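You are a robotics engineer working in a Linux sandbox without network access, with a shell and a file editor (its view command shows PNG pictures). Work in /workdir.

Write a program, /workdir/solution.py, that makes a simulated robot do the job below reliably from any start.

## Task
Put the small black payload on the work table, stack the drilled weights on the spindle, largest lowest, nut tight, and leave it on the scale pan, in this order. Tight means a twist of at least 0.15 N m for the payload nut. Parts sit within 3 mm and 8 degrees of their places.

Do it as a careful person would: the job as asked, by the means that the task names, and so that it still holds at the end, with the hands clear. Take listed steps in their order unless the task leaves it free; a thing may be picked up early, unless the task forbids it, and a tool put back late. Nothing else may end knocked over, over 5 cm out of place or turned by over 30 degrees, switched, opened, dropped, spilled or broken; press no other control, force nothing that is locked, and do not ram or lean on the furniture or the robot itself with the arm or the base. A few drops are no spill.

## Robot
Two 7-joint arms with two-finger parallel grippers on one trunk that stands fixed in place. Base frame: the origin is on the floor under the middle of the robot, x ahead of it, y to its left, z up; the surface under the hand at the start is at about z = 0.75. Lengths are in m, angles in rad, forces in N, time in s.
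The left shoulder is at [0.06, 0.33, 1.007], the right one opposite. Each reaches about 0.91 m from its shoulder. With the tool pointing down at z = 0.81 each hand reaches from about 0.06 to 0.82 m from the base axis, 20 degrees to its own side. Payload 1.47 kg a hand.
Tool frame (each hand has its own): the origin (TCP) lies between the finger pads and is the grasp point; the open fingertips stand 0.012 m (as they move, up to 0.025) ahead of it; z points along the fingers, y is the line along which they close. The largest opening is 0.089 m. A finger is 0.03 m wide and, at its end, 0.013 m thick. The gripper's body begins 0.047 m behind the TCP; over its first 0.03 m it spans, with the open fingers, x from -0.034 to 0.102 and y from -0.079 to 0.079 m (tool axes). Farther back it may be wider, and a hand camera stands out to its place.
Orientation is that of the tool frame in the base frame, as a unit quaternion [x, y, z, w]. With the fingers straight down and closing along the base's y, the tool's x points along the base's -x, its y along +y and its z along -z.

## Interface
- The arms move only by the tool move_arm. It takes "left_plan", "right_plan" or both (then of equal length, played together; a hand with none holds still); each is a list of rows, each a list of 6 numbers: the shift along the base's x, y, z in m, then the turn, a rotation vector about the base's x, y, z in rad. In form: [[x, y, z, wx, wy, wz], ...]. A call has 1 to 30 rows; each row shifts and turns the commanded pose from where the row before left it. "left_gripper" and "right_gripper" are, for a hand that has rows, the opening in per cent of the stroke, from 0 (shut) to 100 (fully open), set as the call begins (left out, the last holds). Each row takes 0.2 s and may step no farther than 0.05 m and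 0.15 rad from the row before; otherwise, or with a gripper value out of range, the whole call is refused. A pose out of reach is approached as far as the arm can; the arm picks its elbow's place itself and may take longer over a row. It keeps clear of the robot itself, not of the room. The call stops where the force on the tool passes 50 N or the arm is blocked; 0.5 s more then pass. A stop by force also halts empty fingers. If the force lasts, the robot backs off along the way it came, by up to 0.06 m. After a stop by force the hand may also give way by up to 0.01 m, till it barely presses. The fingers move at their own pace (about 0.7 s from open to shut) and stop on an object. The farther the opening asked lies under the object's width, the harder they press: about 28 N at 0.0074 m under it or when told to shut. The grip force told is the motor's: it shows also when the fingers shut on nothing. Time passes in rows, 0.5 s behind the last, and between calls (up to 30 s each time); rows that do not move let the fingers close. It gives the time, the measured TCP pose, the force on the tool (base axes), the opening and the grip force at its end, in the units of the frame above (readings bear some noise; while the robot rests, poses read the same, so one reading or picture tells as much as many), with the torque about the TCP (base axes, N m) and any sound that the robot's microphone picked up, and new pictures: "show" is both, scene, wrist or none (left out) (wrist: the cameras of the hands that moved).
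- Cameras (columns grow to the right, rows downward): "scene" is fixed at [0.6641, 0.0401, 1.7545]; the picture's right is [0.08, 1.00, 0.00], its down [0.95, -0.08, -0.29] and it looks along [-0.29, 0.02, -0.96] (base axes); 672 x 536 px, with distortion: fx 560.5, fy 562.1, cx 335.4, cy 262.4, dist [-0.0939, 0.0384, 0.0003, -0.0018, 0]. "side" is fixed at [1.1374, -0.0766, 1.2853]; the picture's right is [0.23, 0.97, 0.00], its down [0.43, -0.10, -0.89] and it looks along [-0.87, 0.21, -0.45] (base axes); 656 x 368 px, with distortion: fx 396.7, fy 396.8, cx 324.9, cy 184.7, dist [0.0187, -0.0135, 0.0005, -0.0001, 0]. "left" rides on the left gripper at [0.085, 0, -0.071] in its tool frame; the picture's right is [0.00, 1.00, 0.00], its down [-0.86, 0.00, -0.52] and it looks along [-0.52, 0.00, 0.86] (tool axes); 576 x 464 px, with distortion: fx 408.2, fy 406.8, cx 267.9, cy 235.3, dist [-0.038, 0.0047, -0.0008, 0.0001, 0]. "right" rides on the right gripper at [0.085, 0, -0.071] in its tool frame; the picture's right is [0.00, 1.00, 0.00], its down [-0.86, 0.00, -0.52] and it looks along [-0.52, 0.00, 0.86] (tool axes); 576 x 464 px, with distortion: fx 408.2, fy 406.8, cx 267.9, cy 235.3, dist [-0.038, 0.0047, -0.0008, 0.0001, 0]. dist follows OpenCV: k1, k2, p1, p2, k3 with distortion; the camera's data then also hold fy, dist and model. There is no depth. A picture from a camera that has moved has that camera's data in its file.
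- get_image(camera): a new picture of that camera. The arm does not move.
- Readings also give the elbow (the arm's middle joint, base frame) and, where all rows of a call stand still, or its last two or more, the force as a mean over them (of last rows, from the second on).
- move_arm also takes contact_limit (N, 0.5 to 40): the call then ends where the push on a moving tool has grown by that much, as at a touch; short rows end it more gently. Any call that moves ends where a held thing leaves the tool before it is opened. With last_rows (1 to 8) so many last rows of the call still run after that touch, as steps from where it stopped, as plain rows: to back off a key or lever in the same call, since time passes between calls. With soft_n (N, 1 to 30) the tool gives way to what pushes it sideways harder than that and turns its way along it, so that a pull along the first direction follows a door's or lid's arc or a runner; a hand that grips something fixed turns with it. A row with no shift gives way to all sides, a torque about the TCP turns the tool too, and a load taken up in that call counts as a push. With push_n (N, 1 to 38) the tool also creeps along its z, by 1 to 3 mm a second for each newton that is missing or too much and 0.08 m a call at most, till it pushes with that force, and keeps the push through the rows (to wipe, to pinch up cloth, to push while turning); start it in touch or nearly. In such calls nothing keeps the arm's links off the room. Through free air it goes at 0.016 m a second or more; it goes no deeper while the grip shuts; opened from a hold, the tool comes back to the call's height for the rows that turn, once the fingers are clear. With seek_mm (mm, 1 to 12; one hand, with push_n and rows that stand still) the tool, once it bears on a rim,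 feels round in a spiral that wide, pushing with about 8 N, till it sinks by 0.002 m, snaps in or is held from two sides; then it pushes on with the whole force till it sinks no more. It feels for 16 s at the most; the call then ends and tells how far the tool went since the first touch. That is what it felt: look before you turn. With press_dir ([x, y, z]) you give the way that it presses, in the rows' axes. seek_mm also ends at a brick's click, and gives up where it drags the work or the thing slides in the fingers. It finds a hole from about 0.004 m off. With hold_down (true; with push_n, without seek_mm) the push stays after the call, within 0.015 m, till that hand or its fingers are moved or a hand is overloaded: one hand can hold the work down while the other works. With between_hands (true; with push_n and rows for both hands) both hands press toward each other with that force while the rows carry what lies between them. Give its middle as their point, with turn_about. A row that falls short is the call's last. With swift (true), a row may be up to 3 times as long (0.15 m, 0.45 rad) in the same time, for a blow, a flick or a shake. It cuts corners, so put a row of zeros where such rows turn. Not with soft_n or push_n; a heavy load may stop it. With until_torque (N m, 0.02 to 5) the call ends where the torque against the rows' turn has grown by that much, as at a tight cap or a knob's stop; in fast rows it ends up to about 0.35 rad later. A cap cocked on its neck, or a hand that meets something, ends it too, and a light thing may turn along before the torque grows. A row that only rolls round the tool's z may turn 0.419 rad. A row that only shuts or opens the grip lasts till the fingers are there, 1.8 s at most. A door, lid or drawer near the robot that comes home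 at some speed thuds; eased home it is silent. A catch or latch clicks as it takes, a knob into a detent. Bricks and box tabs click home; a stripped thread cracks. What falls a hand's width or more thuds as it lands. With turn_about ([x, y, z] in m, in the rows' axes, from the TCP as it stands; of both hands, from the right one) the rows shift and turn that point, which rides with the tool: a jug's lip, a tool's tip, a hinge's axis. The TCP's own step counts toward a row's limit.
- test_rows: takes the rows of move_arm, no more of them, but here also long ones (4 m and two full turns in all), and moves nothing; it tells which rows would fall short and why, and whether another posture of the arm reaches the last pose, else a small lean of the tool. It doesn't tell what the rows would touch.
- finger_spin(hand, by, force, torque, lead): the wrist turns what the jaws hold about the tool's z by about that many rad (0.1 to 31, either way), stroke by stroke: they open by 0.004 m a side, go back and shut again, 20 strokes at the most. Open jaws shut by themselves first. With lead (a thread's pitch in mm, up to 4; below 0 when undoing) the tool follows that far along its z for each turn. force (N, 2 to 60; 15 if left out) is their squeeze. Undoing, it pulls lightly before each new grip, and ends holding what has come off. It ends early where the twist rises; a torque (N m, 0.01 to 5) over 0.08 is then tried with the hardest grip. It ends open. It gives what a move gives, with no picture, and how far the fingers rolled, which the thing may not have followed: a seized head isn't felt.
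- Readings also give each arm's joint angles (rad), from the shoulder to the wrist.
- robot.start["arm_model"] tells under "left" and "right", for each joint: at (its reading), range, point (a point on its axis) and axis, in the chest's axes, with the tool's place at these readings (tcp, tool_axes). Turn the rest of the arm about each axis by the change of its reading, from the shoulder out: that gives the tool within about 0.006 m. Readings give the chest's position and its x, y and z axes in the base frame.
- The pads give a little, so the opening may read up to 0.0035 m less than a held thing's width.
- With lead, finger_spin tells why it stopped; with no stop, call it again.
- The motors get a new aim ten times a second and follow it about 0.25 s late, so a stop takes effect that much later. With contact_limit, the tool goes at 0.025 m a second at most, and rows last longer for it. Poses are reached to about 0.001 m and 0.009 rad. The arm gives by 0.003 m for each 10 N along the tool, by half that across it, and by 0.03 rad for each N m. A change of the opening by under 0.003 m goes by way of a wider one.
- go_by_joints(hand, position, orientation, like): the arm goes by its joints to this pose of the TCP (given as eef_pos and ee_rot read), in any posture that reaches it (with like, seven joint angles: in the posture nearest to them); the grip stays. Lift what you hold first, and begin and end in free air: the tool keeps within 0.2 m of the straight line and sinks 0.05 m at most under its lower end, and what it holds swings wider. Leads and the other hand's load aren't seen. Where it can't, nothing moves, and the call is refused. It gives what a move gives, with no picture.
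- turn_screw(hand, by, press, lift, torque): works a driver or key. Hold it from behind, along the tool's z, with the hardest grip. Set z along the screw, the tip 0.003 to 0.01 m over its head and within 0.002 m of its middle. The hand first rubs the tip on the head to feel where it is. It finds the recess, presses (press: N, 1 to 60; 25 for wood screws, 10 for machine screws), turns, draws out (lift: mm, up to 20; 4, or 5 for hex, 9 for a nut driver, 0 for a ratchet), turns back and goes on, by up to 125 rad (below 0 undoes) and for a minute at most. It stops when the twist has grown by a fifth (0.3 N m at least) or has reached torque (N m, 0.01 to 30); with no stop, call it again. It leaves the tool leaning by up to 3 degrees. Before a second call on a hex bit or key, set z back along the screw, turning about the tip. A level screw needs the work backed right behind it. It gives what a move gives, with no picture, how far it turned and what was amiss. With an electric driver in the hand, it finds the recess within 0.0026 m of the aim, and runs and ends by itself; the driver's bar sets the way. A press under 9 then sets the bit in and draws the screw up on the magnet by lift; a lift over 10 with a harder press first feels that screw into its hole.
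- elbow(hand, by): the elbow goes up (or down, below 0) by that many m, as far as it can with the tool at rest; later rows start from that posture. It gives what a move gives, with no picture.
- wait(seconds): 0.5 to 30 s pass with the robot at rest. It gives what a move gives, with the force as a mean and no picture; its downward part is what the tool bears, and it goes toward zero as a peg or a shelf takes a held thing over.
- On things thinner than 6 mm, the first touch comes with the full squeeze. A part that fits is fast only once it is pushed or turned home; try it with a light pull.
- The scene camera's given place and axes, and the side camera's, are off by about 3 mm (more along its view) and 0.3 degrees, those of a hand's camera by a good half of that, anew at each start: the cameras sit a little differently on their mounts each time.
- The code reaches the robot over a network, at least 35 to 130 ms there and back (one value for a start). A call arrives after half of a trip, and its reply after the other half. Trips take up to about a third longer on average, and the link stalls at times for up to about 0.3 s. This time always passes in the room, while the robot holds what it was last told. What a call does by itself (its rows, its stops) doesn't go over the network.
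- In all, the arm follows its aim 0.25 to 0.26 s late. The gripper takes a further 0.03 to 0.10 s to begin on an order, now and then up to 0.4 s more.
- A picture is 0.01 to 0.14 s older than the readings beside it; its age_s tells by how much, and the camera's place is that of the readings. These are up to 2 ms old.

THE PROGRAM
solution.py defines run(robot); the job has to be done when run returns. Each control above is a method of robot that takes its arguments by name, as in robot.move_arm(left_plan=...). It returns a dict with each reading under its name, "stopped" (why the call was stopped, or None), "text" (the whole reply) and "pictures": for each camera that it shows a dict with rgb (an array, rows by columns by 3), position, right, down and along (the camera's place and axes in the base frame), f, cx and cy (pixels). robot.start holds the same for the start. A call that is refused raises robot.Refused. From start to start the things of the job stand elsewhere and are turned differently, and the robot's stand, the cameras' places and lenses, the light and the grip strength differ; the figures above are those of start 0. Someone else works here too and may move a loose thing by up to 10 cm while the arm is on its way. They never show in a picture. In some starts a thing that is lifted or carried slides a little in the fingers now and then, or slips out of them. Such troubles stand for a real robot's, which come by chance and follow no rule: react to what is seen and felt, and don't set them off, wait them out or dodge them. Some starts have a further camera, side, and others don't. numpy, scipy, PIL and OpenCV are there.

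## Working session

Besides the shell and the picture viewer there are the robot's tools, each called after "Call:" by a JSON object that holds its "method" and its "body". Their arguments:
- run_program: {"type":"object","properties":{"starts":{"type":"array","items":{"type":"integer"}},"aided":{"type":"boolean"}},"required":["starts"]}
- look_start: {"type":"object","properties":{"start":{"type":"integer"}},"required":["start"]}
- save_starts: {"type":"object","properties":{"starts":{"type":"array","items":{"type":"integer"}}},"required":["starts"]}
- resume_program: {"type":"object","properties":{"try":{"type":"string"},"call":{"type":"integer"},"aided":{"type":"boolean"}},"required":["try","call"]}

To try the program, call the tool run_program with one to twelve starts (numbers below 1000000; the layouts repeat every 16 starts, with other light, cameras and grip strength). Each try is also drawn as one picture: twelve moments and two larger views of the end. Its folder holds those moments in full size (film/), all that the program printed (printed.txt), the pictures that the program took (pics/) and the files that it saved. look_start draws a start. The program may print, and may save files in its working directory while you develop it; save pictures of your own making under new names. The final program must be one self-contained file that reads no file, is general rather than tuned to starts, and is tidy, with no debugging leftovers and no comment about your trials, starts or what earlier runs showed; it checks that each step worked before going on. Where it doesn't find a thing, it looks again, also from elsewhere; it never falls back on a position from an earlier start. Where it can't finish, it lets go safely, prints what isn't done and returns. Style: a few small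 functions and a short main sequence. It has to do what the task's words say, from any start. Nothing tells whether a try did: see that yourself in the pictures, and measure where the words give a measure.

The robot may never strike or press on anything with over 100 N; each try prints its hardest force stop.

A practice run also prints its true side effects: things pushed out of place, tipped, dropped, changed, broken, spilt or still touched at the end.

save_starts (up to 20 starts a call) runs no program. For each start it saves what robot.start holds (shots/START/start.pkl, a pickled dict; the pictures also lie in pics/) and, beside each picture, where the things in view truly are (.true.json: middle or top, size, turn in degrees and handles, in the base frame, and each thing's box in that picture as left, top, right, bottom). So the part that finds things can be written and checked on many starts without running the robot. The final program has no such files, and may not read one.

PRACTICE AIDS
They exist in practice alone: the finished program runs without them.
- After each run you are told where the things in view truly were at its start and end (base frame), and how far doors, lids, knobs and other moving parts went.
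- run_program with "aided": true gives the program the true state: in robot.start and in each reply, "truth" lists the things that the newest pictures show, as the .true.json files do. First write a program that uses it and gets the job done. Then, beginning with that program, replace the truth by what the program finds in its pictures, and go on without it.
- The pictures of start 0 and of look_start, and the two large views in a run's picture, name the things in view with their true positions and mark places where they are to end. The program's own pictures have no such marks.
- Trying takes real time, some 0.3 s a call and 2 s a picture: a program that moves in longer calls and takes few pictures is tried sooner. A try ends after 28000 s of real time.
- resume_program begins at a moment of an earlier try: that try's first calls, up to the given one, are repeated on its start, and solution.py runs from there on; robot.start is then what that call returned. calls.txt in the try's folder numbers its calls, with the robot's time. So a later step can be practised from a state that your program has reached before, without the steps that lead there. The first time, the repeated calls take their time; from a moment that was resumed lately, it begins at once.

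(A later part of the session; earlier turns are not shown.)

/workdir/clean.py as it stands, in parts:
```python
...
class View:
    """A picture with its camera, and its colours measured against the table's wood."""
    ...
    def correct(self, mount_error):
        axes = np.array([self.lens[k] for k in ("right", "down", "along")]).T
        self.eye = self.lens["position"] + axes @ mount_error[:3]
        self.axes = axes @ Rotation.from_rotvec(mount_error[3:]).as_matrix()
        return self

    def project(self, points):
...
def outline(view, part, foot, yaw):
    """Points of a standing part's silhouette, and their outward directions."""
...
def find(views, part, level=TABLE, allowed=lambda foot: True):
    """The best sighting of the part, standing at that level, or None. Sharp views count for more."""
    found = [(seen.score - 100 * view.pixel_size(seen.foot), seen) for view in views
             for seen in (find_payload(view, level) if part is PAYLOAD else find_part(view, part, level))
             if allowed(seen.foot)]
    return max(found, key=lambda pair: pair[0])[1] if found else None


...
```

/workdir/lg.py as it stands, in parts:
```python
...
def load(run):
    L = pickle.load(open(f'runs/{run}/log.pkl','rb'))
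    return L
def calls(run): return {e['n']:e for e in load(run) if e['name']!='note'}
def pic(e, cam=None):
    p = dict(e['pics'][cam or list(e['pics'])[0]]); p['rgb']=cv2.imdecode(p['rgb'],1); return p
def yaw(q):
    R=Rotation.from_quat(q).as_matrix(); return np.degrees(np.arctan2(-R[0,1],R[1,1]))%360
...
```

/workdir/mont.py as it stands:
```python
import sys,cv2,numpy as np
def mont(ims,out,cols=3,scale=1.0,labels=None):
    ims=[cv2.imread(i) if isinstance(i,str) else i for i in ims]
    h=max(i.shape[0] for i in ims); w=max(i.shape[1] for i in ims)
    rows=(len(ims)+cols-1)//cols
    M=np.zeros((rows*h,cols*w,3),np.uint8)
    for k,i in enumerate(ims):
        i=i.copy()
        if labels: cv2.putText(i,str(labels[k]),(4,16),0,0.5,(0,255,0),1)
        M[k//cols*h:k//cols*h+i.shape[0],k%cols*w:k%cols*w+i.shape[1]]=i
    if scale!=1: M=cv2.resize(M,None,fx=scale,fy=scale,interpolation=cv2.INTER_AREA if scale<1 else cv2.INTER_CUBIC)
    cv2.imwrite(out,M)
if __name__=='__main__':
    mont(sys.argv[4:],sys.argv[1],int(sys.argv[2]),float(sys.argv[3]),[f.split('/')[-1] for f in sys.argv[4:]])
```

```bash
cd /workdir && python3 -c "
from lg import *
for run,a,b in (('015_start2',401,501),('015_start0',303,406)):
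  C=calls(run)
  for n in range(a,b):
    e=C[n]; r=e['r']
    if e['name']=='move_arm': print(n, round(yaw(r['left_ee_rot']),1), r['left_wrist_torque'], r['right_wrist_torque'], r['left_ft_force'], r['left_gripper_width'], r['right_gripper_width'], r['left_grip_force'])
" | tr -d ' ' | tr '\n' ';' | cut -c1-5000; echo; ls runs | tr '\n' ' '; cat exp1.py | head -80
```

```text
401290.0[-0.05,-0.04,0.07][0.04,-0.02,-0.09][0.4,-0.3,-5.0]0.0260.043227.8;402278.3[0.0,-0.01,0.15][-0.02,0.01,-0.17][-0.5,-0.4,-4.6]0.0260.043227.9;406274.9[0.01,0.02,0.16][0.0,0.05,-0.18][-1.3,-0.4,-3.7]0.0260.043228.4;410271.8[0.0,0.02,0.18][-0.03,0.08,-0.14][-0.6,-0.9,-2.5]0.02560.043227.1;414268.1[0.01,0.02,0.19][-0.02,0.03,-0.19][-2.1,-0.1,-2.5]0.02560.043227.5;418264.8[0.07,0.01,0.2][-0.03,0.02,-0.2][0.4,-0.1,-3.6]0.02560.043227.8;422261.2[0.02,0.05,0.24][-0.02,0.0,-0.23][-0.2,0.2,-2.6]0.02560.043227.4;426257.8[-0.03,0.03,0.26][-0.03,0.05,-0.24][-0.5,0.4,-2.8]0.02560.043227.6;430254.9[-0.02,0.03,0.28][-0.01,0.04,-0.27][-1.2,-0.9,-1.9]0.02560.043228.1;434251.4[0.01,0.07,0.3][0.02,0.13,-0.3][-1.0,1.2,-2.1]0.02560.043227.6;438247.6[0.0,0.0,0.21][-0.01,0.09,-0.19][-0.6,0.6,-2.6]0.02610.043227.7;442244.1[0.0,0.02,0.17][-0.04,0.02,-0.17][-0.9,-0.2,-2.9]0.02610.043227.8;446240.7[0.0,-0.01,0.15][-0.03,0.0,-0.17][-1.2,-1.0,-2.8]0.02610.043228.0;450237.2[-0.01,0.01,0.09][0.02,0.08,-0.13][-0.6,1.6,-2.5]0.02560.043227.4;454225.6[0.0,-0.03,0.21][0.03,0.09,-0.23][-1.4,0.2,-3.3]0.02590.043227.9;458222.5[-0.02,-0.02,0.21][-0.02,0.1,-0.22][-0.4,0.4,-3.0]0.02590.043227.6;462218.9[0.03,0.01,0.17][-0.01,-0.02,-0.18][-1.0,-0.1,-1.1]0.02590.043228.1;466215.5[-0.01,0.01,0.1][-0.02,0.01,-0.12][0.0,0.7,-0.2]0.02590.043227.7;470211.9[-0.02,0.0,0.13][-0.06,-0.03,-0.14][0.6,0.6,-0.4]0.02590.043227.7;474208.4[0.04,0.03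,0.23][-0.09,-0.04,-0.22][0.1,-0.3,0.3]0.02590.043227.7;478205.2[0.02,0.04,0.29][-0.04,0.0,-0.31][-0.6,0.8,0.0]0.02590.043228.0;482201.8[0.07,0.02,0.24][0.0,0.03,-0.29][-1.0,0.9,-1.1]0.02590.043228.3;486198.4[0.02,0.02,0.25][0.01,0.01,-0.24][-0.2,0.0,-1.1]0.02610.043227.8;490194.9[0.04,0.03,0.18][-0.08,-0.04,-0.21][0.2,-0.5,-1.0]0.02610.043227.9;494191.4[0.03,0.03,0.16][-0.06,0.03,-0.18][0.8,0.2,0.1]0.02610.043228.0;498191.1[0.02,-0.04,0.0][0.05,-0.03,-0.02][-0.1,0.3,-4.8]0.02610.065828.2;499191.1[-0.01,-0.01,0.01][0.01,0.01,-0.01][0.1,-0.4,-5.0]0.02610.065828.0;500191.1[-0.03,-0.05,-0.02][0.0,-0.03,-0.01][0.3,0.0,-5.4]0.02610.065828.0;303289.8[-0.01,-0.01,0.01][0.03,-0.02,0.01][-0.2,0.6,-5.0]0.02590.065827.4;304289.8[0.01,-0.02,0.0][-0.03,-0.01,0.0][0.2,0.6,-5.3]0.02590.065827.9;305289.8[0.02,-0.01,-0.02][-0.02,-0.04,0.01][0.5,0.3,-6.1]0.02590.065827.7;306290.0[0.03,-0.02,0.02][-0.06,-0.01,-0.01][0.8,-1.1,-6.8]0.02590.043627.9;307278.3[0.02,0.01,0.14][0.04,-0.05,-0.13][0.7,0.1,-6.9]0.02590.043627.7;311275.1[-0.05,0.15,0.18][-0.01,-0.07,-0.19][-0.2,-1.6,-7.6]0.02590.043627.7;315271.9[-0.01,0.03,0.18][-0.02,-0.01,-0.22][-1.9,-1.1,-7.7]0.02590.043627.9;319268.2[-0.03,0.08,0.18][0.03,0.02,-0.18][-0.5,-1.0,-8.6]0.02590.043628.0;323264.8[-0.03,0.07,0.22][-0.04,-0.02,-0.26][-1.2,-1.6,-9.1]0.02590.043627.8;327261.2[-0.01,0.1,0.25][-0.01,-0.04,-0.23][-0.9,-1.0,-9.3]0.02590.043628.1;331258.1[0.01,0.03,0.25][-0.02,0.0,-0.24][-0.7,-0.5,-8.1]0.02590.043628.0;335254.6[0.02,-0.01,0.22][0.08,0.05,-0.21][0.4,0.7,-7.2]0.02590.043627.6;339250.9[-0.02,0.07,0.14][0.03,0.02,-0.15][-0.9,-0.5,-7.8]0.02590.043627.6;343247.6[0.02,0.06,0.15][0.06,0.05,-0.16][-1.1,0.4,-7.9]0.02590.043628.1;347244.3[0.0,0.08,0.15][-0.03,-0.01,-0.17][-0.2,-0.9,-8.3]0.02590.043627.6;351240.8[0.01,0.05,0.25][0.01,0.0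,-0.23][-0.5,-0.1,-7.0]0.02590.043628.4;355237.6[0.02,-0.01,0.26][-0.04,0.02,-0.25][-0.5,-0.7,-8.1]0.02590.043627.9;359234.1[-0.02,0.02,0.27][-0.04,0.05,-0.3][-1.2,-0.2,-7.1]0.02590.043627.6;363230.6[0.0,0.03,0.26][-0.01,0.02,-0.27][-0.4,-0.9,-6.9]0.02570.043628.4;367226.9[-0.04,-0.01,0.22][-0.01,0.0,-0.16][0.0,-0.1,-7.9]0.02570.043627.8;371223.5[0.02,-0.01,0.18][-0.01,0.05,-0.15][-0.8,-0.1,-5.7]0.02570.043628.2;375220.0[-0.01,-0.02,0.17][0.01,0.02,-0.11][-0.1,-0.4,-5.3]0.02570.043627.7;379216.6[0.01,-0.01,0.14][0.04,0.01,-0.14][0.0,-0.2,-5.7]0.02550.043628.9;383213.4[-0.01,-0.06,0.18][0.01,-0.06,-0.19][0.5,-0.1,-6.7]0.02550.043627.8;387209.7[-0.02,0.0,0.23][-0.03,-0.05,-0.24][0.2,-0.3,-4.2]0.02550.043628.1;391206.1[-0.05,-0.05,0.3][0.05,-0.01,-0.23][0.9,-0.2,-2.8]0.02630.043627.6;395202.6[-0.01,-0.04,0.24][-0.03,-0.04,-0.25][0.5,-1.5,-4.6]0.02630.043627.4;399199.3[-0.01,0.0,0.21][-0.05,-0.06,-0.19][0.8,0.1,-3.4]0.02630.043627.9;403199.0[0.03,-0.01,-0.03][-0.01,-0.02,0.05][0.1,-0.2,-5.3]0.02630.066528.2;404199.0[0.01,-0.08,-0.02][0.01,-0.03,0.0][0.6,0.6,-4.4]0.02630.066527.6;405199.0[0.01,-0.03,0.0][-0.03,-0.03,0.01][-0.3,-0.2,-5.7]0.02630.066528.3;

002_start0 003_start0 004_start0 005_start0 006_start0 007_start0 008_start0 009_start0 010_start0 011_start0 012_start1 012_start13 012_start3 012_start5 012_start8 012_start9 013_start1 014_start10 014_start12 014_start2 014_start4 014_start6 014_start7 015_start0 015_start2 def like(side,p,yaw):
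    s=1 if side=='left' else -1
    az=np.arctan2(p[1]-0.33*s,p[0]-0.06); psi=(yaw-az)%(2*np.pi)
    return [float(v) for v in [-s*az,0.1,0,1.7,0,1.4,s*(psi-np.pi)]]
def jgo(A,p,yaw,tilt=0,say=True):
    t0=A.robot.wait(seconds=0.5)['time'] if say else 0
    try:
        A.note(A.robot.go_by_joints(hand=A.side,position=[float(v) for v in p],orientation=[float(v) for v in Rot.from_matrix(down(yaw,tilt)).as_quat()],like=like(A.side,p,yaw)))
    except A.robot.Refused as e:
        print('refused',A.side,p,e); return
    if say: print(A.side[0],'dt',round(A.r['time']-t0,1),'err',((A.pos-p)*1000).round(1),np.round(A.r[A.side+'_joint angles'],1),A.r['stopped'],[k for k in A.r if 'leant' in k])
def run(robot):
    L=Arm(robot,'left'); R=Arm(robot,'right'); log=[]
    jgo(R,[.35,-.45,1.2],np.pi-.4,0.3,False)
    jgo(L,[.66,.11,1.38],np.pi-.35,1.4)
    t=T(robot.get_image(camera='scene')); t={**T(robot.start),**t}
    for name,w,h in (('large drilled weight',.046,.021),('medium drilled weight',.034,.017),('small drilled weight',.0272,.013)):
        c=np.array(t[name]['centre'])
        if np.hypot(c[0]-.06,c[1]+.33)>0.68 or c[1]>0.1: continue
        for it in range(2):
            c=np.array(t[name]['centre']); a=np.radians(t[name]['yaw'])
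            yaw=min((a+k*np.pi/3 for k in range(6)),key=lambda y:-np.cos(y-np.pi/2))
            if it==0: jgo(R,[c[0],c[1],1.0],yaw,0,False)
            R.go([c[0],c[1],0.87],down(yaw),width=w+.014,show='wrist'); t.update(T(R.r))
        c=np.array(t[name]['centre'])
        R.go([c[0],c[1],0.753+tip(w)],down(yaw)); R.rows([[0]*6],width=0,show='wrist')
        def rel(tag):
            o=T(R.r).get(name)
            if o is None: print(name[:3],tag,'gone',R.width,R.r['stopped']); return None
            log.append((name,tag,R.r.get('pictures'),R.pos,R.R,o))
            return np.r_[R.R.T@(np.array(o['centre'])-R.pos)*1000,o['tilt'],R.width*1000]
        r0=rel('g'); print(name[:3],'grip',r0.round(1),R.r['right_grip_force'],R.r['stopped'])
        for k in range(8):
            p=np.array([c[0]-0.04*(k%2),c[1]-0.03*(k%2),0.84])
            R.go(p,down(yaw),show='wrist'); st=R.r['stopped']; r=rel(k)
            if r is None: break
            if np.abs(r-r0).max()>1.1 or st: print('  ',k,R.r['time'],(r-r0).round(1),st); r0=r
            if R.width<0.01: break
        R.go([c[0],c[1],0.758+tip(w)],down(yaw)); R.go([c[0],c[1],0.75+tip(w)],contact_limit=4); R.rows([[0]*6],width=w+.014); R.go([c[0],c[1],1.0])
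    pickle.dump(log,open('log.pkl','wb'))
```

```bash
cd /workdir && cat > held.py <<'EOF'
from lg import *
NAMES = {'large weight': 'large drilled weight', 'medium weight': 'medium drilled weight', 'small weight': 'small drilled weight', 'nut': 'payload nut', 'spindle': 'payload spindle', 'payload': 'small black payload'}
if __name__=='__main__':
  for run in sys.argv[1:]:
    L=load(run); last=None
    for e in L:
        if e['name']!='note':
            if e.get('pics'): last=e
            continue
        if e['kind'] in('pick','rod') and e['part'] not in('payload','spindle'):
            s=e['side']; r=last['r']; t=last['truth'].get(NAMES[e['part']])
            if not t: continue
            R=Rotation.from_quat(r[s+'_ee_rot']).as_matrix(); p=np.array(r[s+'_eef_pos'])
            print(last['n'],e['kind'],e['part'][:3],s[0],(R.T@(np.array(t['centre'])-p)*1000).round(1),t['tilt'],t['foot_top_z'],r[s+'_gripper_width'])
EOF
python3 held.py 015_start2; python3 -c "
from lg import *
C=calls('015_start2'); print(C[95]['truth']['large drilled weight'])"; python3 lg.py 015_start2 90 99 r;  python3 lg.py 015_start2 221 230 r
```

```text
90 pick lar r [-0.2  0.1 16.2] 0 [0.75, 0.771] 0.046
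95 rod lar r [-0.9 -0.5 17.7] 3 [0.867, 0.892] 0.046
102 rod lar r [-0.8 -0.2 17.3] 4 [0.866, 0.891] 0.046
109 rod lar r [ 0.1 -1.  17.5] 4 [0.866, 0.892] 0.046
116 rod lar r [-0.7 -0.4 17.1] 3 [0.867, 0.892] 0.046
137 pick med l [ 0.1  0.2 20.5] 1 [0.75, 0.767] 0.034
161 pick med l [-0.5 -0.2 19.8] 0 [0.75, 0.767] 0.034
165 rod med l [-0.8 -0.1 20.6] 1 [0.871, 0.888] 0.034
191 pick sma r [-0.6 -0.3 23.5] 0 [0.75, 0.763] 0.0271
196 rod sma r [-0.6  0.3 24. ] 0 [0.869, 0.882] 0.0271
216 pick nut r [ 0.5  0.4 20.8] 1 [0.75, 0.764] 0.0257
221 rod nut r [ 0.1  0.1 20.9] 1 [0.87, 0.884] 0.0257
230 rod nut r [ 0.4 -0.6 22.7] 0 [0.867, 0.881] 0.0257
237 rod nut r [ 0.1  0.4 23.7] 0 [0.867, 0.881] 0.0257
248 rod nut r [ 0.2  0.4 23.6] 0 [0.867, 0.881] 0.0257
260 rod nut r [ 0.7 -0.1 23.6] 0 [0.866, 0.881] 0.0257
267 rod nut r [ 0.8  0.1 23.1] 0 [0.868, 0.882] 0.0257
290 pick nut r [ 0.7 -0.  21.2] 0 [0.75, 0.764] 0.0254
295 rod nut r [ 1.   0.5 21.5] 0 [0.869, 0.883] 0.0254
{'name': 'large drilled weight', 'centre': [0.571, -0.023, 0.879], 'size': [0.054, 0.046, 0.021], 'yaw': -138.0, 'tilt': 3, 'foot_top_z': [0.867, 0.892]}
90 t160.3 move [('r',1,[0.0,0.0,0.0,0.0,0.0,0.0])] {'show': 'wrist'} |r [0.4522,-0.0112,0.7762] y102.2 F[-0.6,0.1,-0.2] T[-0.02,-0.01,0.05] w0.046 g28.1
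91 t161.9 move [('r',4,[0.0,0.0,0.1,0.0,0.0,0.0])]  |r [0.4526,-0.0111,0.8771] y102.2 F[-0.8,-0.3,-2.2] T[0.02,-0.02,0.01] w0.046 g27.9
92 t162.9 go_b  {'hand': 'right'} |r [0.5117,-0.0271,0.876] y102.3 F[-0.2,0.5,-2.3] T[-0.02,-0.02,-0.05] w0.046 g27.3
93 t164.0 go_b  {'hand': 'right'} |r [0.5769,-0.0518,0.876] y102.3 F[-0.6,-0.1,-1.6] T[-0.02,0.0,0.01] w0.046 g28.0
94 t165.1 move [('r',2,[-0.0061,0.0289,0.0202,-0.0013,-0.0016,-0.0028])]  |r [0.5707,-0.0239,0.8962] y102.2 F[-0.3,-0.7,-2.3] T[-0.01,0.04,0.04] w0.046 g27.5
95 t165.9 move [('r',1,[0.0,0.0,0.0,0.0,0.0,0.0])] {'show': 'wrist'} |r [0.5707,-0.024,0.8967] y102.2 F[0.7,-0.3,-1.9] T[0.01,-0.02,0.0] w0.046 g27.3
96 t167.0 move [('r',2,[0.0062,-0.027,-0.0315,-0.0013,-0.0016,0.0])]  |r [0.5775,-0.0511,0.8639] y102.2 F[-0.5,-0.5,-1.0] T[-0.01,0.01,0.03] w0.046 g27.8
97 t168.3 move [('r',3,[-0.0006,0.0001,-0.0137,0.0,0.0,0.0])] {'contact_limit': 5} |r [0.5765,-0.0506,0.8504] y102.2 F[-0.3,0.2,-1.2] T[0.03,-0.01,0.0] w0.046 g28.1
98 t169.3 move [('r',1,[0.0004,-0.0004,-0.0002,-0.0013,-0.0016,0.0])]  |r [0.5768,-0.0512,0.8511] y102.3 F[0.0,2.1,-2.2] T[-0.02,0.0,-0.01] w0.046 g27.7
99 t170.9 move [('r',7,[0.0,0.0,-0.012,0.0,0.0,0.0])] {'contact_limit': 3} |r [0.5774,-0.0512,0.8472] y102.2 F[0.0,-0.7,-2.2] T[0.01,0.03,0.02] w0.046 g27.8 STOP
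221 t359.7 move [('r',1,[0.0,0.0,0.0,0.0,0.0,0.0])] {'show': 'wrist'} |r [0.5801,-0.0229,0.8979] y80.0 F[0.1,-0.3,-0.7] T[0.01,0.01,0.03] w0.0257 g27.7
222 t360.9 move [('r',2,[-0.0039,-0.0304,-0.0311,0.0,-0.0,0.0])]  |r [0.5773,-0.053,0.8672] y80.0 F[-0.4,0.0,-0.2] T[0.04,0.0,-0.01] w0.0257 g28.0
223 t362.3 move [('r',4,[-0.0011,-0.0003,-0.0154,0.0,0.0,0.0])] {'contact_limit': 5} |r [0.5755,-0.0534,0.8518] y80.0 F[-0.8,0.5,-0.8] T[-0.01,-0.02,0.0] w0.0257 g27.9
224 t363.2 move [('r',1,[0.0007,0.0001,0.0,0.0,-0.0,0.0])]  |r [0.5756,-0.0534,0.8516] y80.0 F[-0.5,0.8,0.3] T[0.01,-0.01,0.03] w0.0257 g28.0
225 t364.0 move [('r',1,[0.0006,0.0001,0.0002,0.0,-0.0,0.0])]  |r [0.5769,-0.054,0.8513] y80.0 F[-0.6,-0.2,0.2] T[0.01,-0.02,0.01] w0.0257 g27.6
226 t364.8 move [('r',1,[-0.0007,0.0007,0.0005,0.0,-0.0,0.0])]  |r [0.5764,-0.0531,0.8523] y80.0 F[0.4,0.3,-0.3] T[0.0,0.0,0.0] w0.0257 g27.5
227 t366.6 move [('r',7,[0.0,0.0,-0.012,0.0,0.0,0.0])] {'contact_limit': 3} |r [0.5765,-0.0518,0.8465] y80.1 F[-0.2,0.2,-0.1] T[0.01,-0.04,-0.01] w0.0257 g27.8 STOP
228 t367.4 move [('r',1,[0.0,0.0,0.02,0.0,0.0,0.0])]  |r [0.5764,-0.0536,0.8675] y80.0 F[-0.1,-0.3,-0.6] T[0.0,-0.05,-0.03] w0.0257 g27.7
229 t368.5 move [('r',2,[0.0048,0.0297,0.0303,-0.0002,-0.0028,0.0])]  |r [0.5815,-0.0233,0.8968] y80.1 F[-0.4,-0.2,-1.2] T[0.01,0.02,0.02] w0.0257 g27.5
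230 t369.3 move [('r',1,[0.0,0.0,0.0,0.0,0.0,0.0])] {'show': 'wrist'} |r [0.5815,-0.0235,0.8967] y80.0 F[0.1,-0.5,-0.6] T[0.01,0.02,0.03] w0.0257 g28.0
```

```bash
cd /workdir && python3 -c "
from lg import *
from mont import mont
C=calls('015_start2')
ns=[90,95,181,221,230,295]
mont([pic(C[n])['rgb'] for n in ns],'viz/a.png',3,0.85,[str(n) for n in ns])"
```

```text
(no output)
```

View /workdir/viz/a.png

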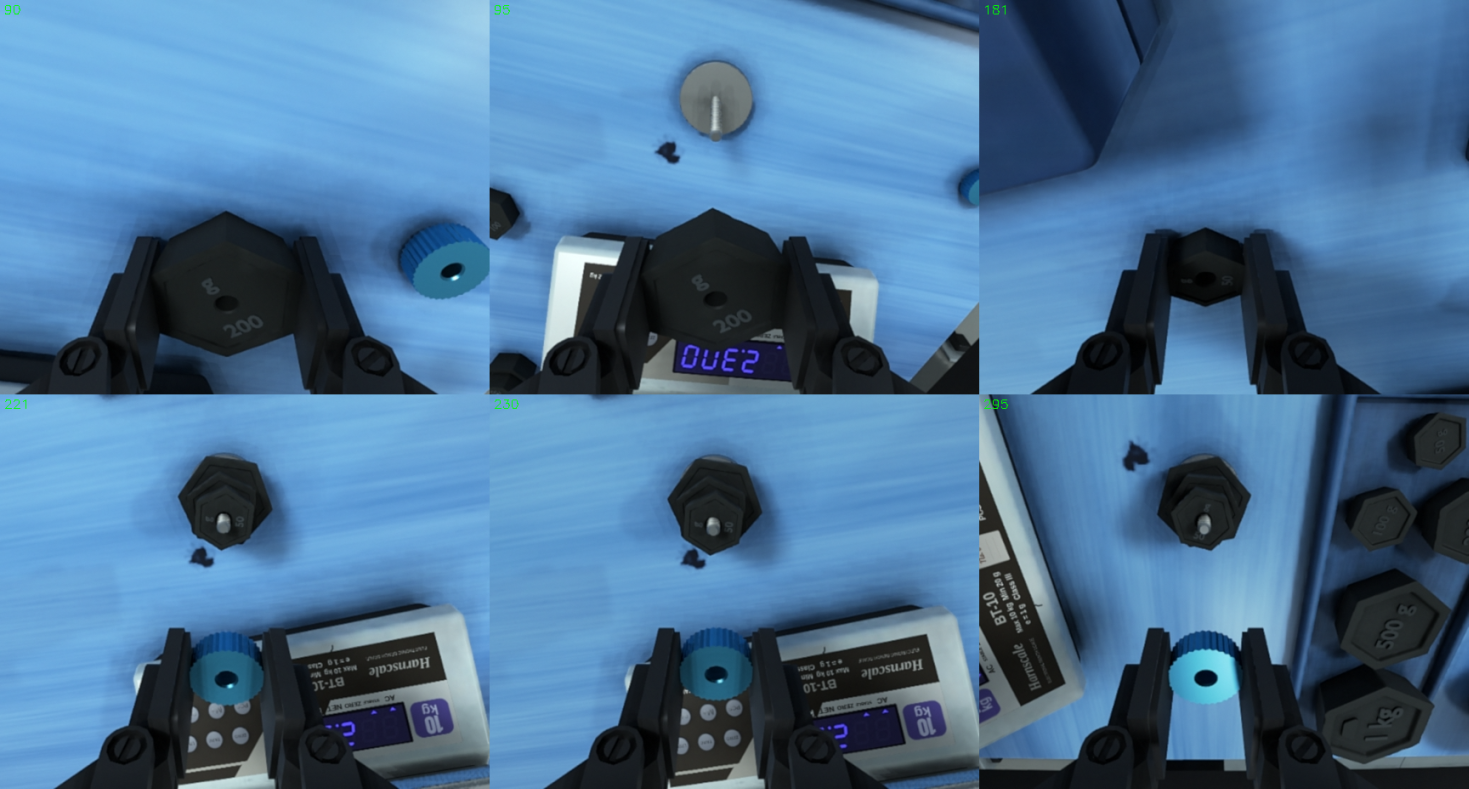

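```bash
cd /workdir && cat > cmd.py <<'EOF'
from lg import *
def track(run):
    C=calls(run); cmd={}; out=[]
    for n,e in C.items():
        r=e['r']; kw=e['kw']
        for s in('left','right'):
            if s+'_eef_pos' not in r: continue
            m=np.array(r[s+'_eef_pos'])
            if e['name']=='go_by_joints' and kw['hand']==s: cmd[s]=np.array(kw['position']); out.append((n,s,'j',np.zeros(3),m-cmd[s]))
            elif s+'_plan' in kw and s in cmd:
                d=np.sum(kw[s+'_plan'],0)[:3]; cmd[s]=cmd[s]+d
                if r['stopped'] or 'push_n' in kw: cmd[s]=m
                else: out.append((n,s,'c' if 'contact_limit' in kw else 'm',d,m-cmd[s]))
    return out
if __name__=='__main__':
    for o in track(sys.argv[1]):
        if int(sys.argv[2])<=o[0]<=int(sys.argv[3]): print(o[0],o[1][0],o[2],(o[3]*1000).round(1),(o[4]*1000).round(1))
EOF
python3 cmd.py 015_start0 110 152
```

```text
110 l m [-0.5 -0.4  0. ] [-0.3 -0.5  0.2]
111 l c [   0.5    0.8 -159.6] [-0.8 -1.3  1.2]
112 l m [ 0.5  0.8 -1. ] [-0.  -0.7  1.3]
113 l m [0. 0. 0.] [-0.5 -1.4  0.4]
114 l m [0. 0. 0.] [-0.5 -1.4  0.4]
115 l m [  0.   0. 100.] [-0.8 -0.4  0.3]
116 l j [0. 0. 0.] [-0.2 -0.3  0.4]
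117 l j [0. 0. 0.] [ 0.  -0.1  0.3]
118 l m [ 4.5 36.5 19.7] [-1.3  0.5  0.7]
119 l m [0. 0. 0.] [-0.3 -0.8  0.2]
120 l m [ -5.2 -39.8 -30.9] [-0.6 -1.3 -0.5]
121 l c [  0.3   0.5 -14.4] [0.5 0.2 0.6]
122 l m [-1.1 -1.5 -1.1] [-0.1  0.7  1.1]
123 l m [ 0.6 -0.4 -0.6] [-0.5  0.5  1.3]
124 l m [ 0.4  0.2 -0.2] [0.  0.3 0.7]
125 l m [-0.5  0.3  0.6] [0.3 0.4 0.3]
126 l m [-0.3 -0.1  0.3] [-0.6  0.1  0.8]
127 l m [ 0.9  0.4 -0.5] [0.3 0.9 0.3]
129 l m [ 0.  0. 20.] [0.4 0.4 0.1]
130 l m [ 4.3 40.3 30. ] [0.6 1.  0.7]
131 l m [0. 0. 0.] [0.5 0.3 0.4]
132 l m [ -5.7 -40.2 -31.4] [-1.1  0.   0.2]
133 l c [  1.6   0.3 -14.8] [-1.4  0.6 -0.3]
134 l m [ 0.3 -0.5  0.5] [-0.6  0.4 -0.2]
135 l m [-0.8  0.2 -0.2] [-1.1  0.2  0.3]
136 l m [ 0.5  0.2 -0.5] [-0.8  0.1 -0.5]
137 l m [-0.3  0.2  0.7] [-0.6  1.4 -0.4]
138 l m [-0.2 -1.3 -0.1] [-0.5  1.1 -1. ]
140 l m [ 0.  0. 20.] [ 0.5  0.2 -0.3]
141 l m [ 5.2 40.9 30.7] [-0.  -0.1  0. ]
142 l m [0. 0. 0.] [-0.  -0.2 -0.1]
143 l m [ -5.  -38.6 -31.3] [-0.9 -0.3 -1.3]
144 l c [  0.8   0.1 -13.8] [ 0.1  0.1 -0.6]
145 l m [-1.  -0.4 -0.8] [-0.3 -0.4  0.1]
146 l m [ 0.4  0.4 -0.7] [ 0.3  0.2 -0.2]
147 l m [-0.7 -0.6  0.2] [-0.2 -0.1 -0.7]
148 l m [0.5 0.3 0.5] [-0.7 -0.6 -0.4]
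149 l m [ 0.5  0.4 -0.3] [-0.1 -0.7 -0.5]
150 l m [-0.7  0.1  0. ] [-0.1 -0.8 -0.5]
151 l c [  0.   0. -12.] [-0.1  0.3 -0.4]
```

```bash
cd /workdir && python3 held.py 015_start0 && cat mont.py && cat > holes.py <<'EOF'
from lg import *
from held import NAMES
from mont import mont
import clean as S
PARTS={p.name:p for p in (S.LARGE,S.MEDIUM,S.SMALL,S.NUT)}
def crop(v,rgb,pt,curves,half=40,k=4):
    u,w=v.project(pt); u0,w0=int(u)-half,int(w)-half
    im=cv2.getRectSubPix(rgb,(2*half,2*half),(u0+half-.5,w0+half-.5))
    im=(255*(im/255.)**0.55).astype('uint8')
    im=cv2.resize(im,None,fx=k,fy=k,interpolation=cv2.INTER_CUBIC)
    for c,col in curves:
        for a,b in zip(*v.project(c)): cv2.circle(im,(int((a-u0+.5)*k),int((b-w0+.5)*k)),1,col,-1)
    return im[...,::-1].copy()
def notes(run,kinds=('pick','rod')):
    last=None
    for e in load(run):
        if e['name']!='note':
            if e.get('pics'): last=e
        elif e['kind'] in kinds and e['part'] in PARTS: yield e,last
if __name__=='__main__':
    ims=[];lab=[]
    for run in sys.argv[1:]:
      for e,last in notes(run):
        p=pic(last); v=S.View(p,e['mount']); part=PARTS[e['part']]
        ring=S.ring(S.HOLE_RADIUS,part.height-part.recess,e['foot'],0)[0]
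        ims.append(crop(v,p['rgb'],ring.mean(0),[(ring[::2],(0,255,0))],30,3)); lab.append(f"{last['n']} {e['kind']}")
    mont(ims,'viz/a.png',8,1,lab)
EOF
python3 holes.py 015_start0 015_start2
```

```text
88 pick lar r [ 0.2 -0.2 16.3] 0 [0.75, 0.771] 0.0464
93 rod lar r [ 0.2 -0.2 15.6] 0 [0.869, 0.89] 0.0464
114 pick med l [-0.4  0.2 21.8] 0 [0.75, 0.767] 0.034
119 rod med l [-1.2  0.2 21.9] 0 [0.87, 0.887] 0.034
131 rod med l [-0.3  0.5 22.1] 0 [0.871, 0.888] 0.034
142 rod med l [-0.7 -0.2 22.2] 0 [0.87, 0.887] 0.034
162 pick sma l [ 1.2  0.4 20.4] 0 [0.75, 0.763] 0.0274
167 rod sma l [ 1.4  0.4 21. ] 0 [0.87, 0.884] 0.0274
187 pick nut l [ 2.1  0.2 20.9] 1 [0.75, 0.764] 0.0254
192 rod nut l [ 1.2  0.5 20.9] 1 [0.869, 0.883] 0.0254
200 rod nut l [ 1.4  0.4 20.8] 1 [0.871, 0.885] 0.0254
import sys,cv2,numpy as np
def mont(ims,out,cols=3,scale=1.0,labels=None):
    ims=[cv2.imread(i) if isinstance(i,str) else i for i in ims]
    h=max(i.shape[0] for i in ims); w=max(i.shape[1] for i in ims)
    rows=(len(ims)+cols-1)//cols
    M=np.zeros((rows*h,cols*w,3),np.uint8)
    for k,i in enumerate(ims):
        i=i.copy()
        if labels: cv2.putText(i,str(labels[k]),(4,16),0,0.5,(0,255,0),1)
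        M[k//cols*h:k//cols*h+i.shape[0],k%cols*w:k%cols*w+i.shape[1]]=i
    if scale!=1: M=cv2.resize(M,None,fx=scale,fy=scale,interpolation=cv2.INTER_AREA if scale<1 else cv2.INTER_CUBIC)
    cv2.imwrite(out,M)
if __name__=='__main__':
    mont(sys.argv[4:],sys.argv[1],int(sys.argv[2]),float(sys.argv[3]),[f.split('/')[-1] for f in sys.argv[4:]])
```

View /workdir/viz/a.png

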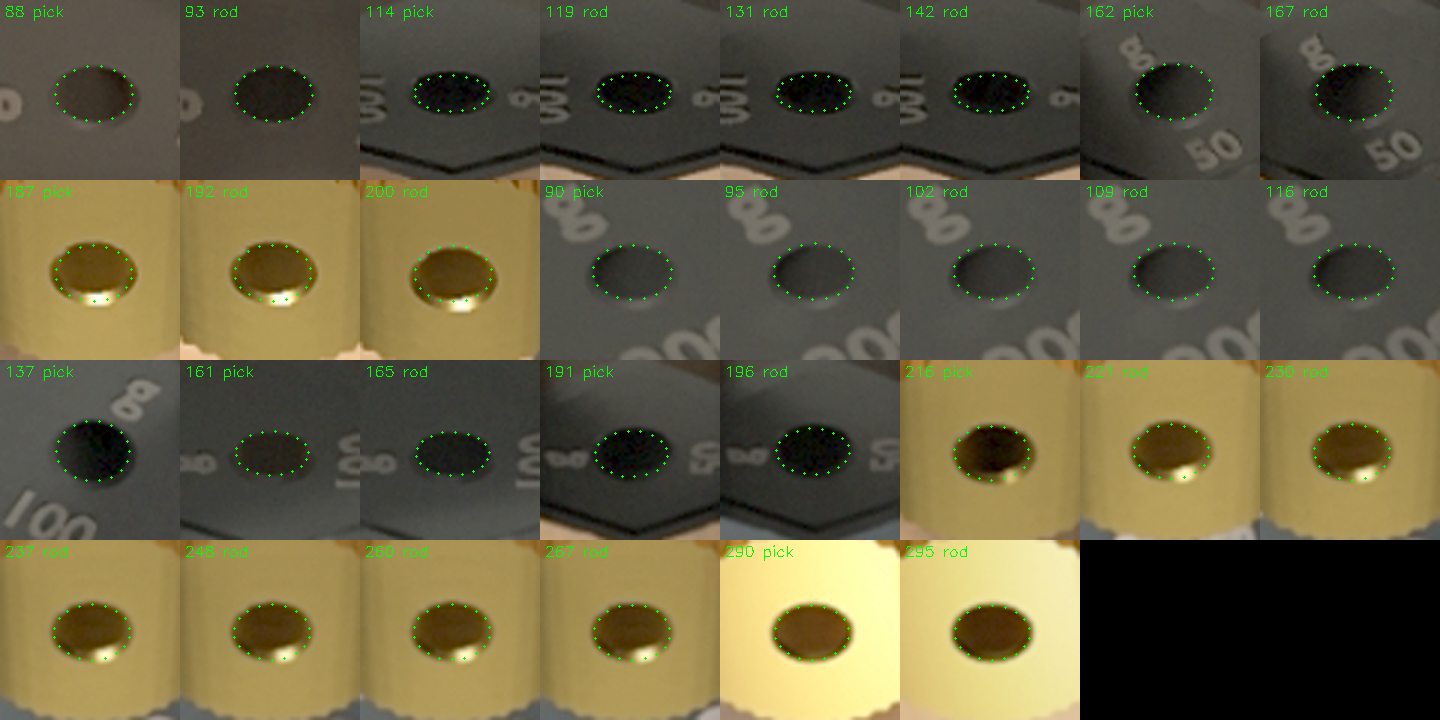

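```bash
cd /workdir && cat > cal.py <<'EOF'
from holes import *
from scipy.optimize import least_squares
def calviews(run,ns):
    C=calls(run); return [C[n] for n in ns if C[n].get('pics')]
ims=[]
for run,a,b in (('015_start0',30,40),('015_start0',42,53),('015_start2',58,68),('015_start2',70,81)):
    es=calviews(run,range(a,b+1)); views=[];pix=[]
    for e in es:
        p=pic(e); v=S.View(p); seen=S.find([v],S.SPINDLE); views.append(v); pix.append(v.project(seen.foot+[0,0,.009]))
        print(e['n'],(seen.foot*1000).round(1),round(seen.score,2),round(seen.misfit*1000,2),np.round(pix[-1]),p['age_s'],e['truth']['payload spindle']['centre'])
        ims.append(crop(v,p['rgb'],seen.foot+[0,0,.01],[(S.outline(v,S.SPINDLE,seen.foot,0)[0],(0,255,0))],70,2))
    def misfit(u):
        m=np.r_[u[6:],.759]
        return np.r_[np.ravel(np.subtract([v.correct(u[:6]).project(m) for v in views],pix))/.25,u[:3]/.002,u[3:6]/.003]
    b=least_squares(misfit,np.r_[np.zeros(6),seen.foot[:2]],x_scale=.002)
    print((b.x*1000).round(1),b.fun.round(1)); print('sd',(np.sqrt(np.diag(np.linalg.inv(b.jac.T@b.jac)))*1000).round(2))
mont(ims,'viz/a.png',5,1)
EOF
python3 cal.py
```

```text
32 [253.6  20.8 750. ] 0.97 -0.03 [262.  84.] 0.036 [0.253, 0.024, 0.785]
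34 [253.6  21.3 750. ] 0.94 -0.08 [260.  95.] 0.029 [0.253, 0.024, 0.785]
36 [253.2  20.8 750. ] 0.89 -0.04 [261. 274.] 0.032 [0.253, 0.024, 0.785]
38 [257.2  26.6 750. ] 0.87 -0.0 [270. 277.] 0.039 [0.253, 0.024, 0.785]
40 [256.9  27.  750. ] 0.91 -0.06 [269.  98.] 0.015 [0.253, 0.024, 0.785]
[  1.6   2.5   1.3  -3.4   0.2   3.6 253.4  25.1] [ 0.3  0.5 -0.4 -0.7  0.2  0.6 -0.7 -0.6  0.6  0.4  0.8  1.2  0.6 -1.1  0.1  1.2]
sd [0.39 0.41 0.28 1.76 1.76 1.28 0.08 0.07]
45 [253.7  25.1 750. ] 0.97 -0.29 [268.  94.] 0.035 [0.253, 0.024, 0.785]
47 [253.8  24.9 750. ] 0.91 -0.41 [268. 106.] 0.015 [0.253, 0.024, 0.785]
49 [255.1  24.8 750. ] 0.85 -0.28 [270. 281.] 0.025 [0.253, 0.024, 0.785]
51 [251.4  26.  750. ] 0.65 -0.41 [264. 281.] 0.035 [0.253, 0.024, 0.785]
53 [252.3  24.6 750. ] 0.92 -0.43 [265. 107.] 0.032 [0.253, 0.024, 0.785]
[  0.3   1.3  -2.2  -0.7   1.3   1.5 253.   24.2] [ 0.4 -0.1  0.5  0.3 -1.  -0.4  0.9  0.6 -0.7 -0.4  0.1  0.7 -1.1 -0.2  0.4  0.5]
sd [0.4  0.43 0.3  1.79 1.79 1.3  0.08 0.07]
60 [577.  -50.5 750. ] 0.96 -0.29 [268.  95.] 0.031 [0.577, -0.052, 0.785]
62 [577.  -50.2 750. ] 0.89 -0.39 [266. 109.] 0.027 [0.577, -0.052, 0.785]
64 [577.  -52.8 750. ] 0.89 -0.34 [268. 283.] 0.023 [0.577, -0.052, 0.785]
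66 [577.5 -51.5 750. ] 0.88 -0.23 [269. 281.] 0.027 [0.577, -0.052, 0.785]
68 [575.8 -51.6 750. ] 0.92 -0.36 [269. 107.] 0.029 [0.577, -0.052, 0.785]
[  0.3  -0.4  -4.2  -2.5  -1.    1.1 576.9 -51.5] [-0.1  0.4 -0.7 -1.4  1.1  1.8 -1.3 -1.4  1.   0.8  0.1 -0.2 -2.1 -0.8 -0.3  0.4]
sd [0.4  0.43 0.3  1.79 1.78 1.31 0.08 0.08]
73 [577.4 -51.5 750. ] 0.96 -0.1 [268.  94.] 0.039 [0.577, -0.052, 0.785]
75 [577.3 -51.4 750. ] 0.88 -0.11 [268. 107.] 0.048 [0.577, -0.052, 0.785]
77 [577.5 -51.6 750. ] 0.85 0.05 [267. 282.] 0.027 [0.577, -0.052, 0.785]
79 [576.1 -52.2 750. ] 0.9 0.05 [266. 284.] 0.041 [0.577, -0.052, 0.785]
81 [576.4 -52.5 750. ] 0.94 -0.12 [266. 108.] 0.043 [0.577, -0.052, 0.785]
[  0.6  -0.3  -0.5  -1.1   0.9  -1.  577.1 -52.3] [-0.   0.2  0.6 -0.3 -0.7  0.1  0.9 -0.1 -0.7  0.   0.3 -0.2 -0.2 -0.4  0.3 -0.3]
sd [0.39 0.42 0.3  1.78 1.77 1.3  0.07 0.08]
```

View /workdir/viz/a.png

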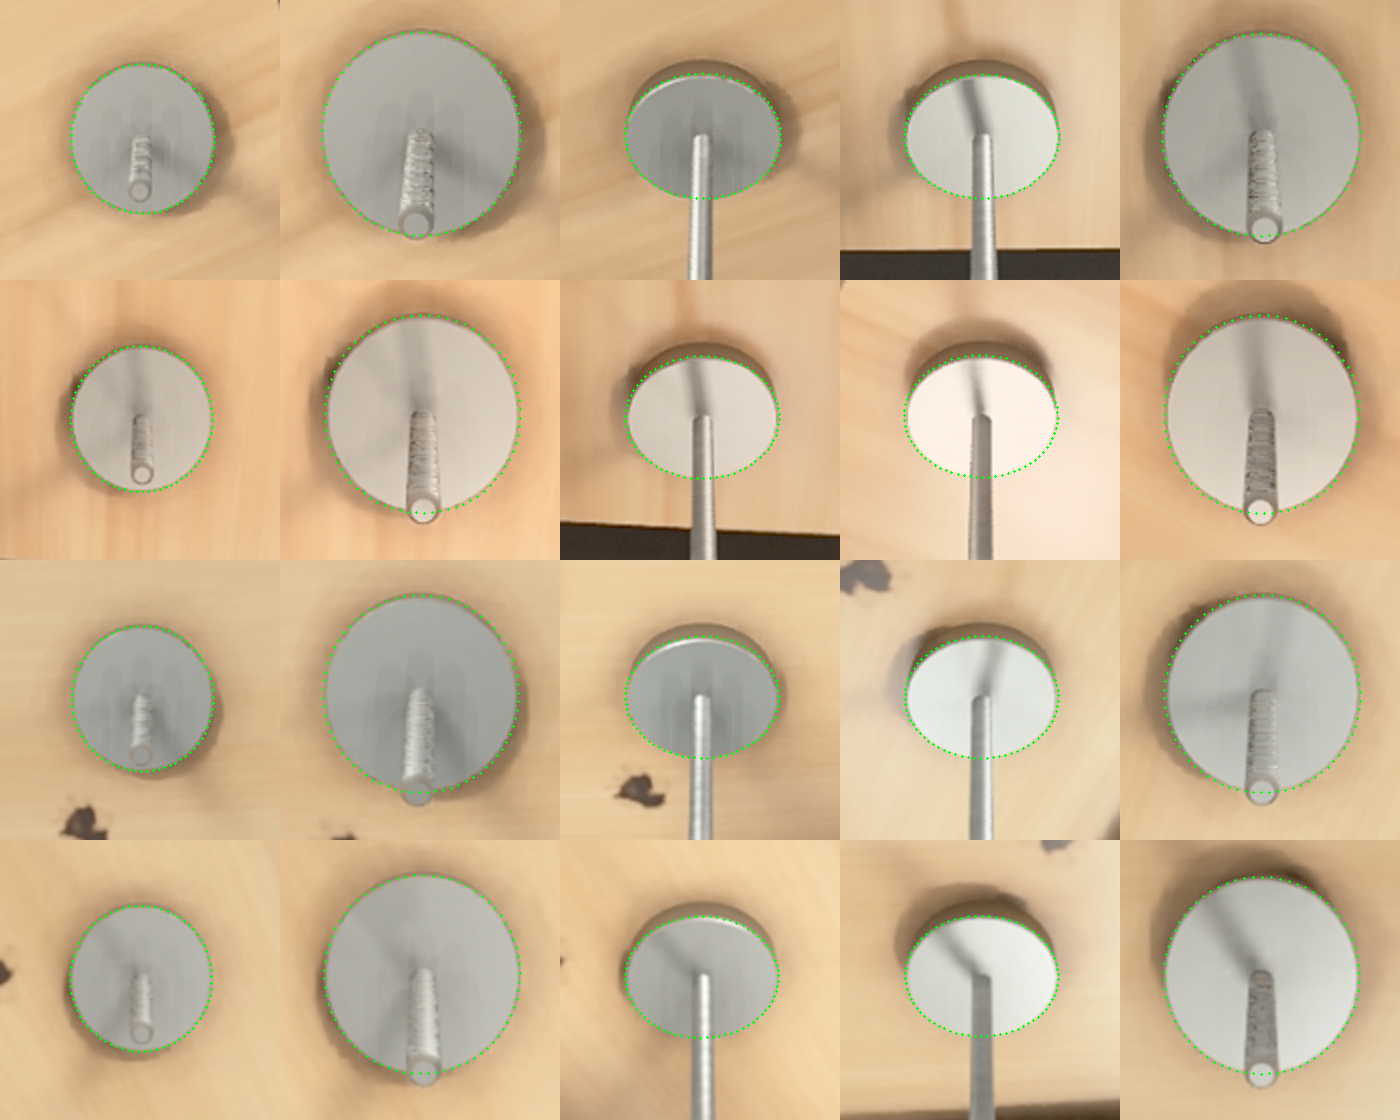

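```bash
cd /workdir && cat > t1.py <<'EOF'
from holes import *
for run in sys.argv[1:]:
  for e,last in notes(run):
    p=pic(last); v=S.View(p,e['mount']); part=PARTS[e['part']]; s=e['side']; r=last['r']
    R=Rotation.from_quat(r[s+'_ee_rot']).as_matrix(); q=np.array(r[s+'_eef_pos'])
    A=np.array([p[k] for k in('right','down','along')]).T
    print(last['n'],e['kind'],e['part'][:3],np.round(v.project(e['foot']+[0,0,part.height-part.recess]),1),(R.T@(p['position']-q)*1000).round(1),(Rotation.from_matrix(R.T@A).as_rotvec()*1000).round(0),(R.T@(e['foot']-q)*1000).round(1),R[2].round(3))
EOF
python3 t1.py 015_start0
```

```text
88 pick lar [266.8 348. ] [ 84.9  -0.1 -71.1] [-423. -426. 1525.] [-0.3 -0.2 26.3] [ 0.002  0.006 -1.   ]
93 rod lar [266.8 348. ] [ 84.9   0.1 -71.1] [-427. -427. 1528.] [-0.8  0.2 26.3] [ 0.003 -0.003 -1.   ]
114 pick med [262.1 334.9] [ 85.1  -1.1 -70.6] [-426. -426. 1528.] [-0.3 -1.2 31.1] [-0.279 -0.004 -0.96 ]
119 rod med [262.  334.8] [ 83.8  -0.5 -70.4] [-428. -426. 1527.] [-2.5 -0.5 31.7] [-0.278 -0.002 -0.961]
131 rod med [261.8 334.8] [ 83.9  -0.2 -70.5] [-425. -427. 1529.] [-1.9 -0.5 31.6] [-0.274 -0.002 -0.962]
142 rod med [262.  334.8] [ 84.1  -0.4 -70.5] [-426. -427. 1528.] [-1.9 -0.6 31.6] [-0.278  0.003 -0.961]
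162 pick sma [262.  321.2] [ 84.1  -0.5 -70.8] [-426. -426. 1528.] [ 0.  -0.7 27.4] [-0.004  0.002 -1.   ]
167 rod sma [262.  321.4] [ 84.3  -0.4 -70.6] [-426. -426. 1527.] [ 0.2 -0.4 27.4] [ 0.001 -0.001 -1.   ]
187 pick nut [261.8 325.9] [ 84.2  -0.8 -70.6] [-426. -428. 1527.] [-0.6 -1.1 27.9] [ 0.  0. -1.]
192 rod nut [261.6 325.7] [ 84.3  -0.4 -70.3] [-427. -429. 1528.] [-0.3 -0.8 27.9] [ 0.001  0.002 -1.   ]
200 rod nut [261.6 323.9] [ 84.4  -0.7 -70.5] [-425. -427. 1527.] [ 0.7 -1.1 27.9] [-0.003  0.005 -1.   ]
```

```bash
cd /workdir && cat > t1.py <<'EOF'
from lg import *
for run in sys.argv[1:]:
  C=calls(run)
  for s in('left','right'):
    out=[]
    for n,e in C.items():
      if e.get('pics') and s in e['pics'] and s+'_eef_pos' in e['r']:
        p=e['pics'][s]; r=e['r']
        R=Rotation.from_quat(r[s+'_ee_rot']).as_matrix(); q=np.array(r[s+'_eef_pos'])
        d=(p['position']-q-R@[.085,0,-.071])*1000
        out.append(f"{n}:y{yaw(r[s+'_ee_rot']):.0f} {q.round(2)} b{d.round(1)} t{(R.T@d).round(1)}")
    print(run,s); print('\n'.join(out[::2]))
EOF
python3 t1.py 015_start0 | tr -s ' '; python3 -c "
from lg import *
C=calls('015_start0'); e=C[114]; print({k:v for k,v in e['pics']['left'].items() if k!='rgb'}); print(e['r']['text'])"
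```

```text
015_start0 left
9:y180 [0.68 0.05 1.04] b[ 0.6 0.8 -0. ] t[ 0.5 -0.8 0.3]
15:y182 [0.49 0.22 0.97] b[ 0.5 1.2 -0.6] t[ 0.6 -1.1 0.6]
29:y190 [0.64 0.23 0.94] b[ 0.5 1.2 -0.3] t[ 0.7 -1.1 0.3]
34:y65 [0.27 0.06 0.88] b[ 0.5 0.8 -0.2] t[-0.9 -0.1 0.2]
38:y180 [0.31 0.03 0.87] b[ 0.7 0.6 -0.3] t[ 0.7 -0.6 0.3]
109:y143 [0.62 0.08 0.94] b[ 0.9 0.9 -0.3] t[ 0.3 -1.2 0.2]
119:y83 [0.26 0.05 0.9 ] b[ 0.6 1.3 -0.2] t[-1.2 -0.5 0.6]
142:y83 [0.26 0.05 0.9 ] b[ 0.5 1. -0.2] t[-0.9 -0.4 0.5]
162:y86 [0.48 0.01 0.78] b[ 0.6 0.9 -0.2] t[-0.9 -0.5 0.2]
182:y100 [ 0.62 -0.07 0.94] b[ 0.5 0.6 -0.1] t[-0.5 -0.6 0.1]
192:y100 [0.25 0.05 0.9 ] b[ 0.2 0.8 -0.7] t[-0.7 -0.4 0.7]
412:y225 [0.49 0.22 1.04] b[ 0.3 1.1 -0.6] t[ 1. -0.5 0.6]
015_start0 right
4:y270 [0.3 0.02 1.04] b[0.3 0.5 0.1] t[0.5 0.3 0.2]
45:y184 [0.22 0.02 0.95] b[-0. 0.1 -0.2] t[-0. -0.1 0.2]
49:y184 [0.31 0.03 0.88] b[-0.1 0. -0.2] t[-0.1 -0. 0.2]
53:y299 [ 0.27 -0.01 0.88] b[ 0.3 0.1 -0.2] t[-0.1 0.3 0.2]
66:y94 [ 0.36 -0.01 0.94] b[ 0. 0.2 -0.1] t[-0.2 -0. 0.2]
76:y151 [ 0.43 -0.02 0.94] b[ 0.2 0. -0.1] t[ 0.1 -0.1 0.1]
88:y151 [ 0.43 -0.02 0.78] b[0. 0.1 0.1] t[-0.1 -0.1 -0.1]
{'position': array([0.7016, 0.0177, 0.8238]), 'right': array([-0.6034, -0.7975, -0.0046]), 'down': array([-0.5425,  0.4061,  0.7353]), 'along': array([-0.5845,  0.4462, -0.6777]), 'f': 408.2, 'cx': 267.9, 'cy': 235.3, 'fy': 406.8, 'dist': array([-0.038 ,  0.0047, -0.0008,  0.0001,  0.    ]), 'model': 'radial', 'age_s': 0.042}
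time: 207.9
left_eef_pos: [0.6202, 0.0782, 0.7798]
left_ee_rot: [0.939, -0.315, -0.133, -0.047]
left_ft_force: [-0.6, -0.3, 0.2]
left_mean force: [-0.25, 0.16, 0.03]
left_wrist_torque: [0.01, 0.04, -0.04]
left_gripper_width: 0.034
left_grip_force: 27.2
left_joint angles: [0.461, 0.96, -0.028, 1.108, -0.038, 1.351, -0.192]
left_elbow: [0.3008, 0.2095, 1.131]
right_eef_pos: [0.3499, -0.4501, 1.2004]
right_ee_rot: [0.97, -0.193, 0.146, 0.028]
right_ft_force: [0.2, 0.1, 0.3]
right_mean force: [0.2, 0.03, -0.02]
right_wrist_torque: [-0.01, -0.05, 0.03]
right_gripper_width: 0.0604
right_grip_force: 0.0
right_joint angles: [-0.372, -0.703, -0.012, 2.058, -0.009, 1.489, 0.01]
right_elbow: [-0.0802, -0.2771, 1.2665]
left joints allow a turn about the tool's z of: [3.142, -3.491]
chest position: [0.0001, 0.0, 1.0071]
chest axes: [[1.0, 0.0, 0.0], [0.0, 1.0, 0.0], [0.0, 0.0, 1.0]]
```

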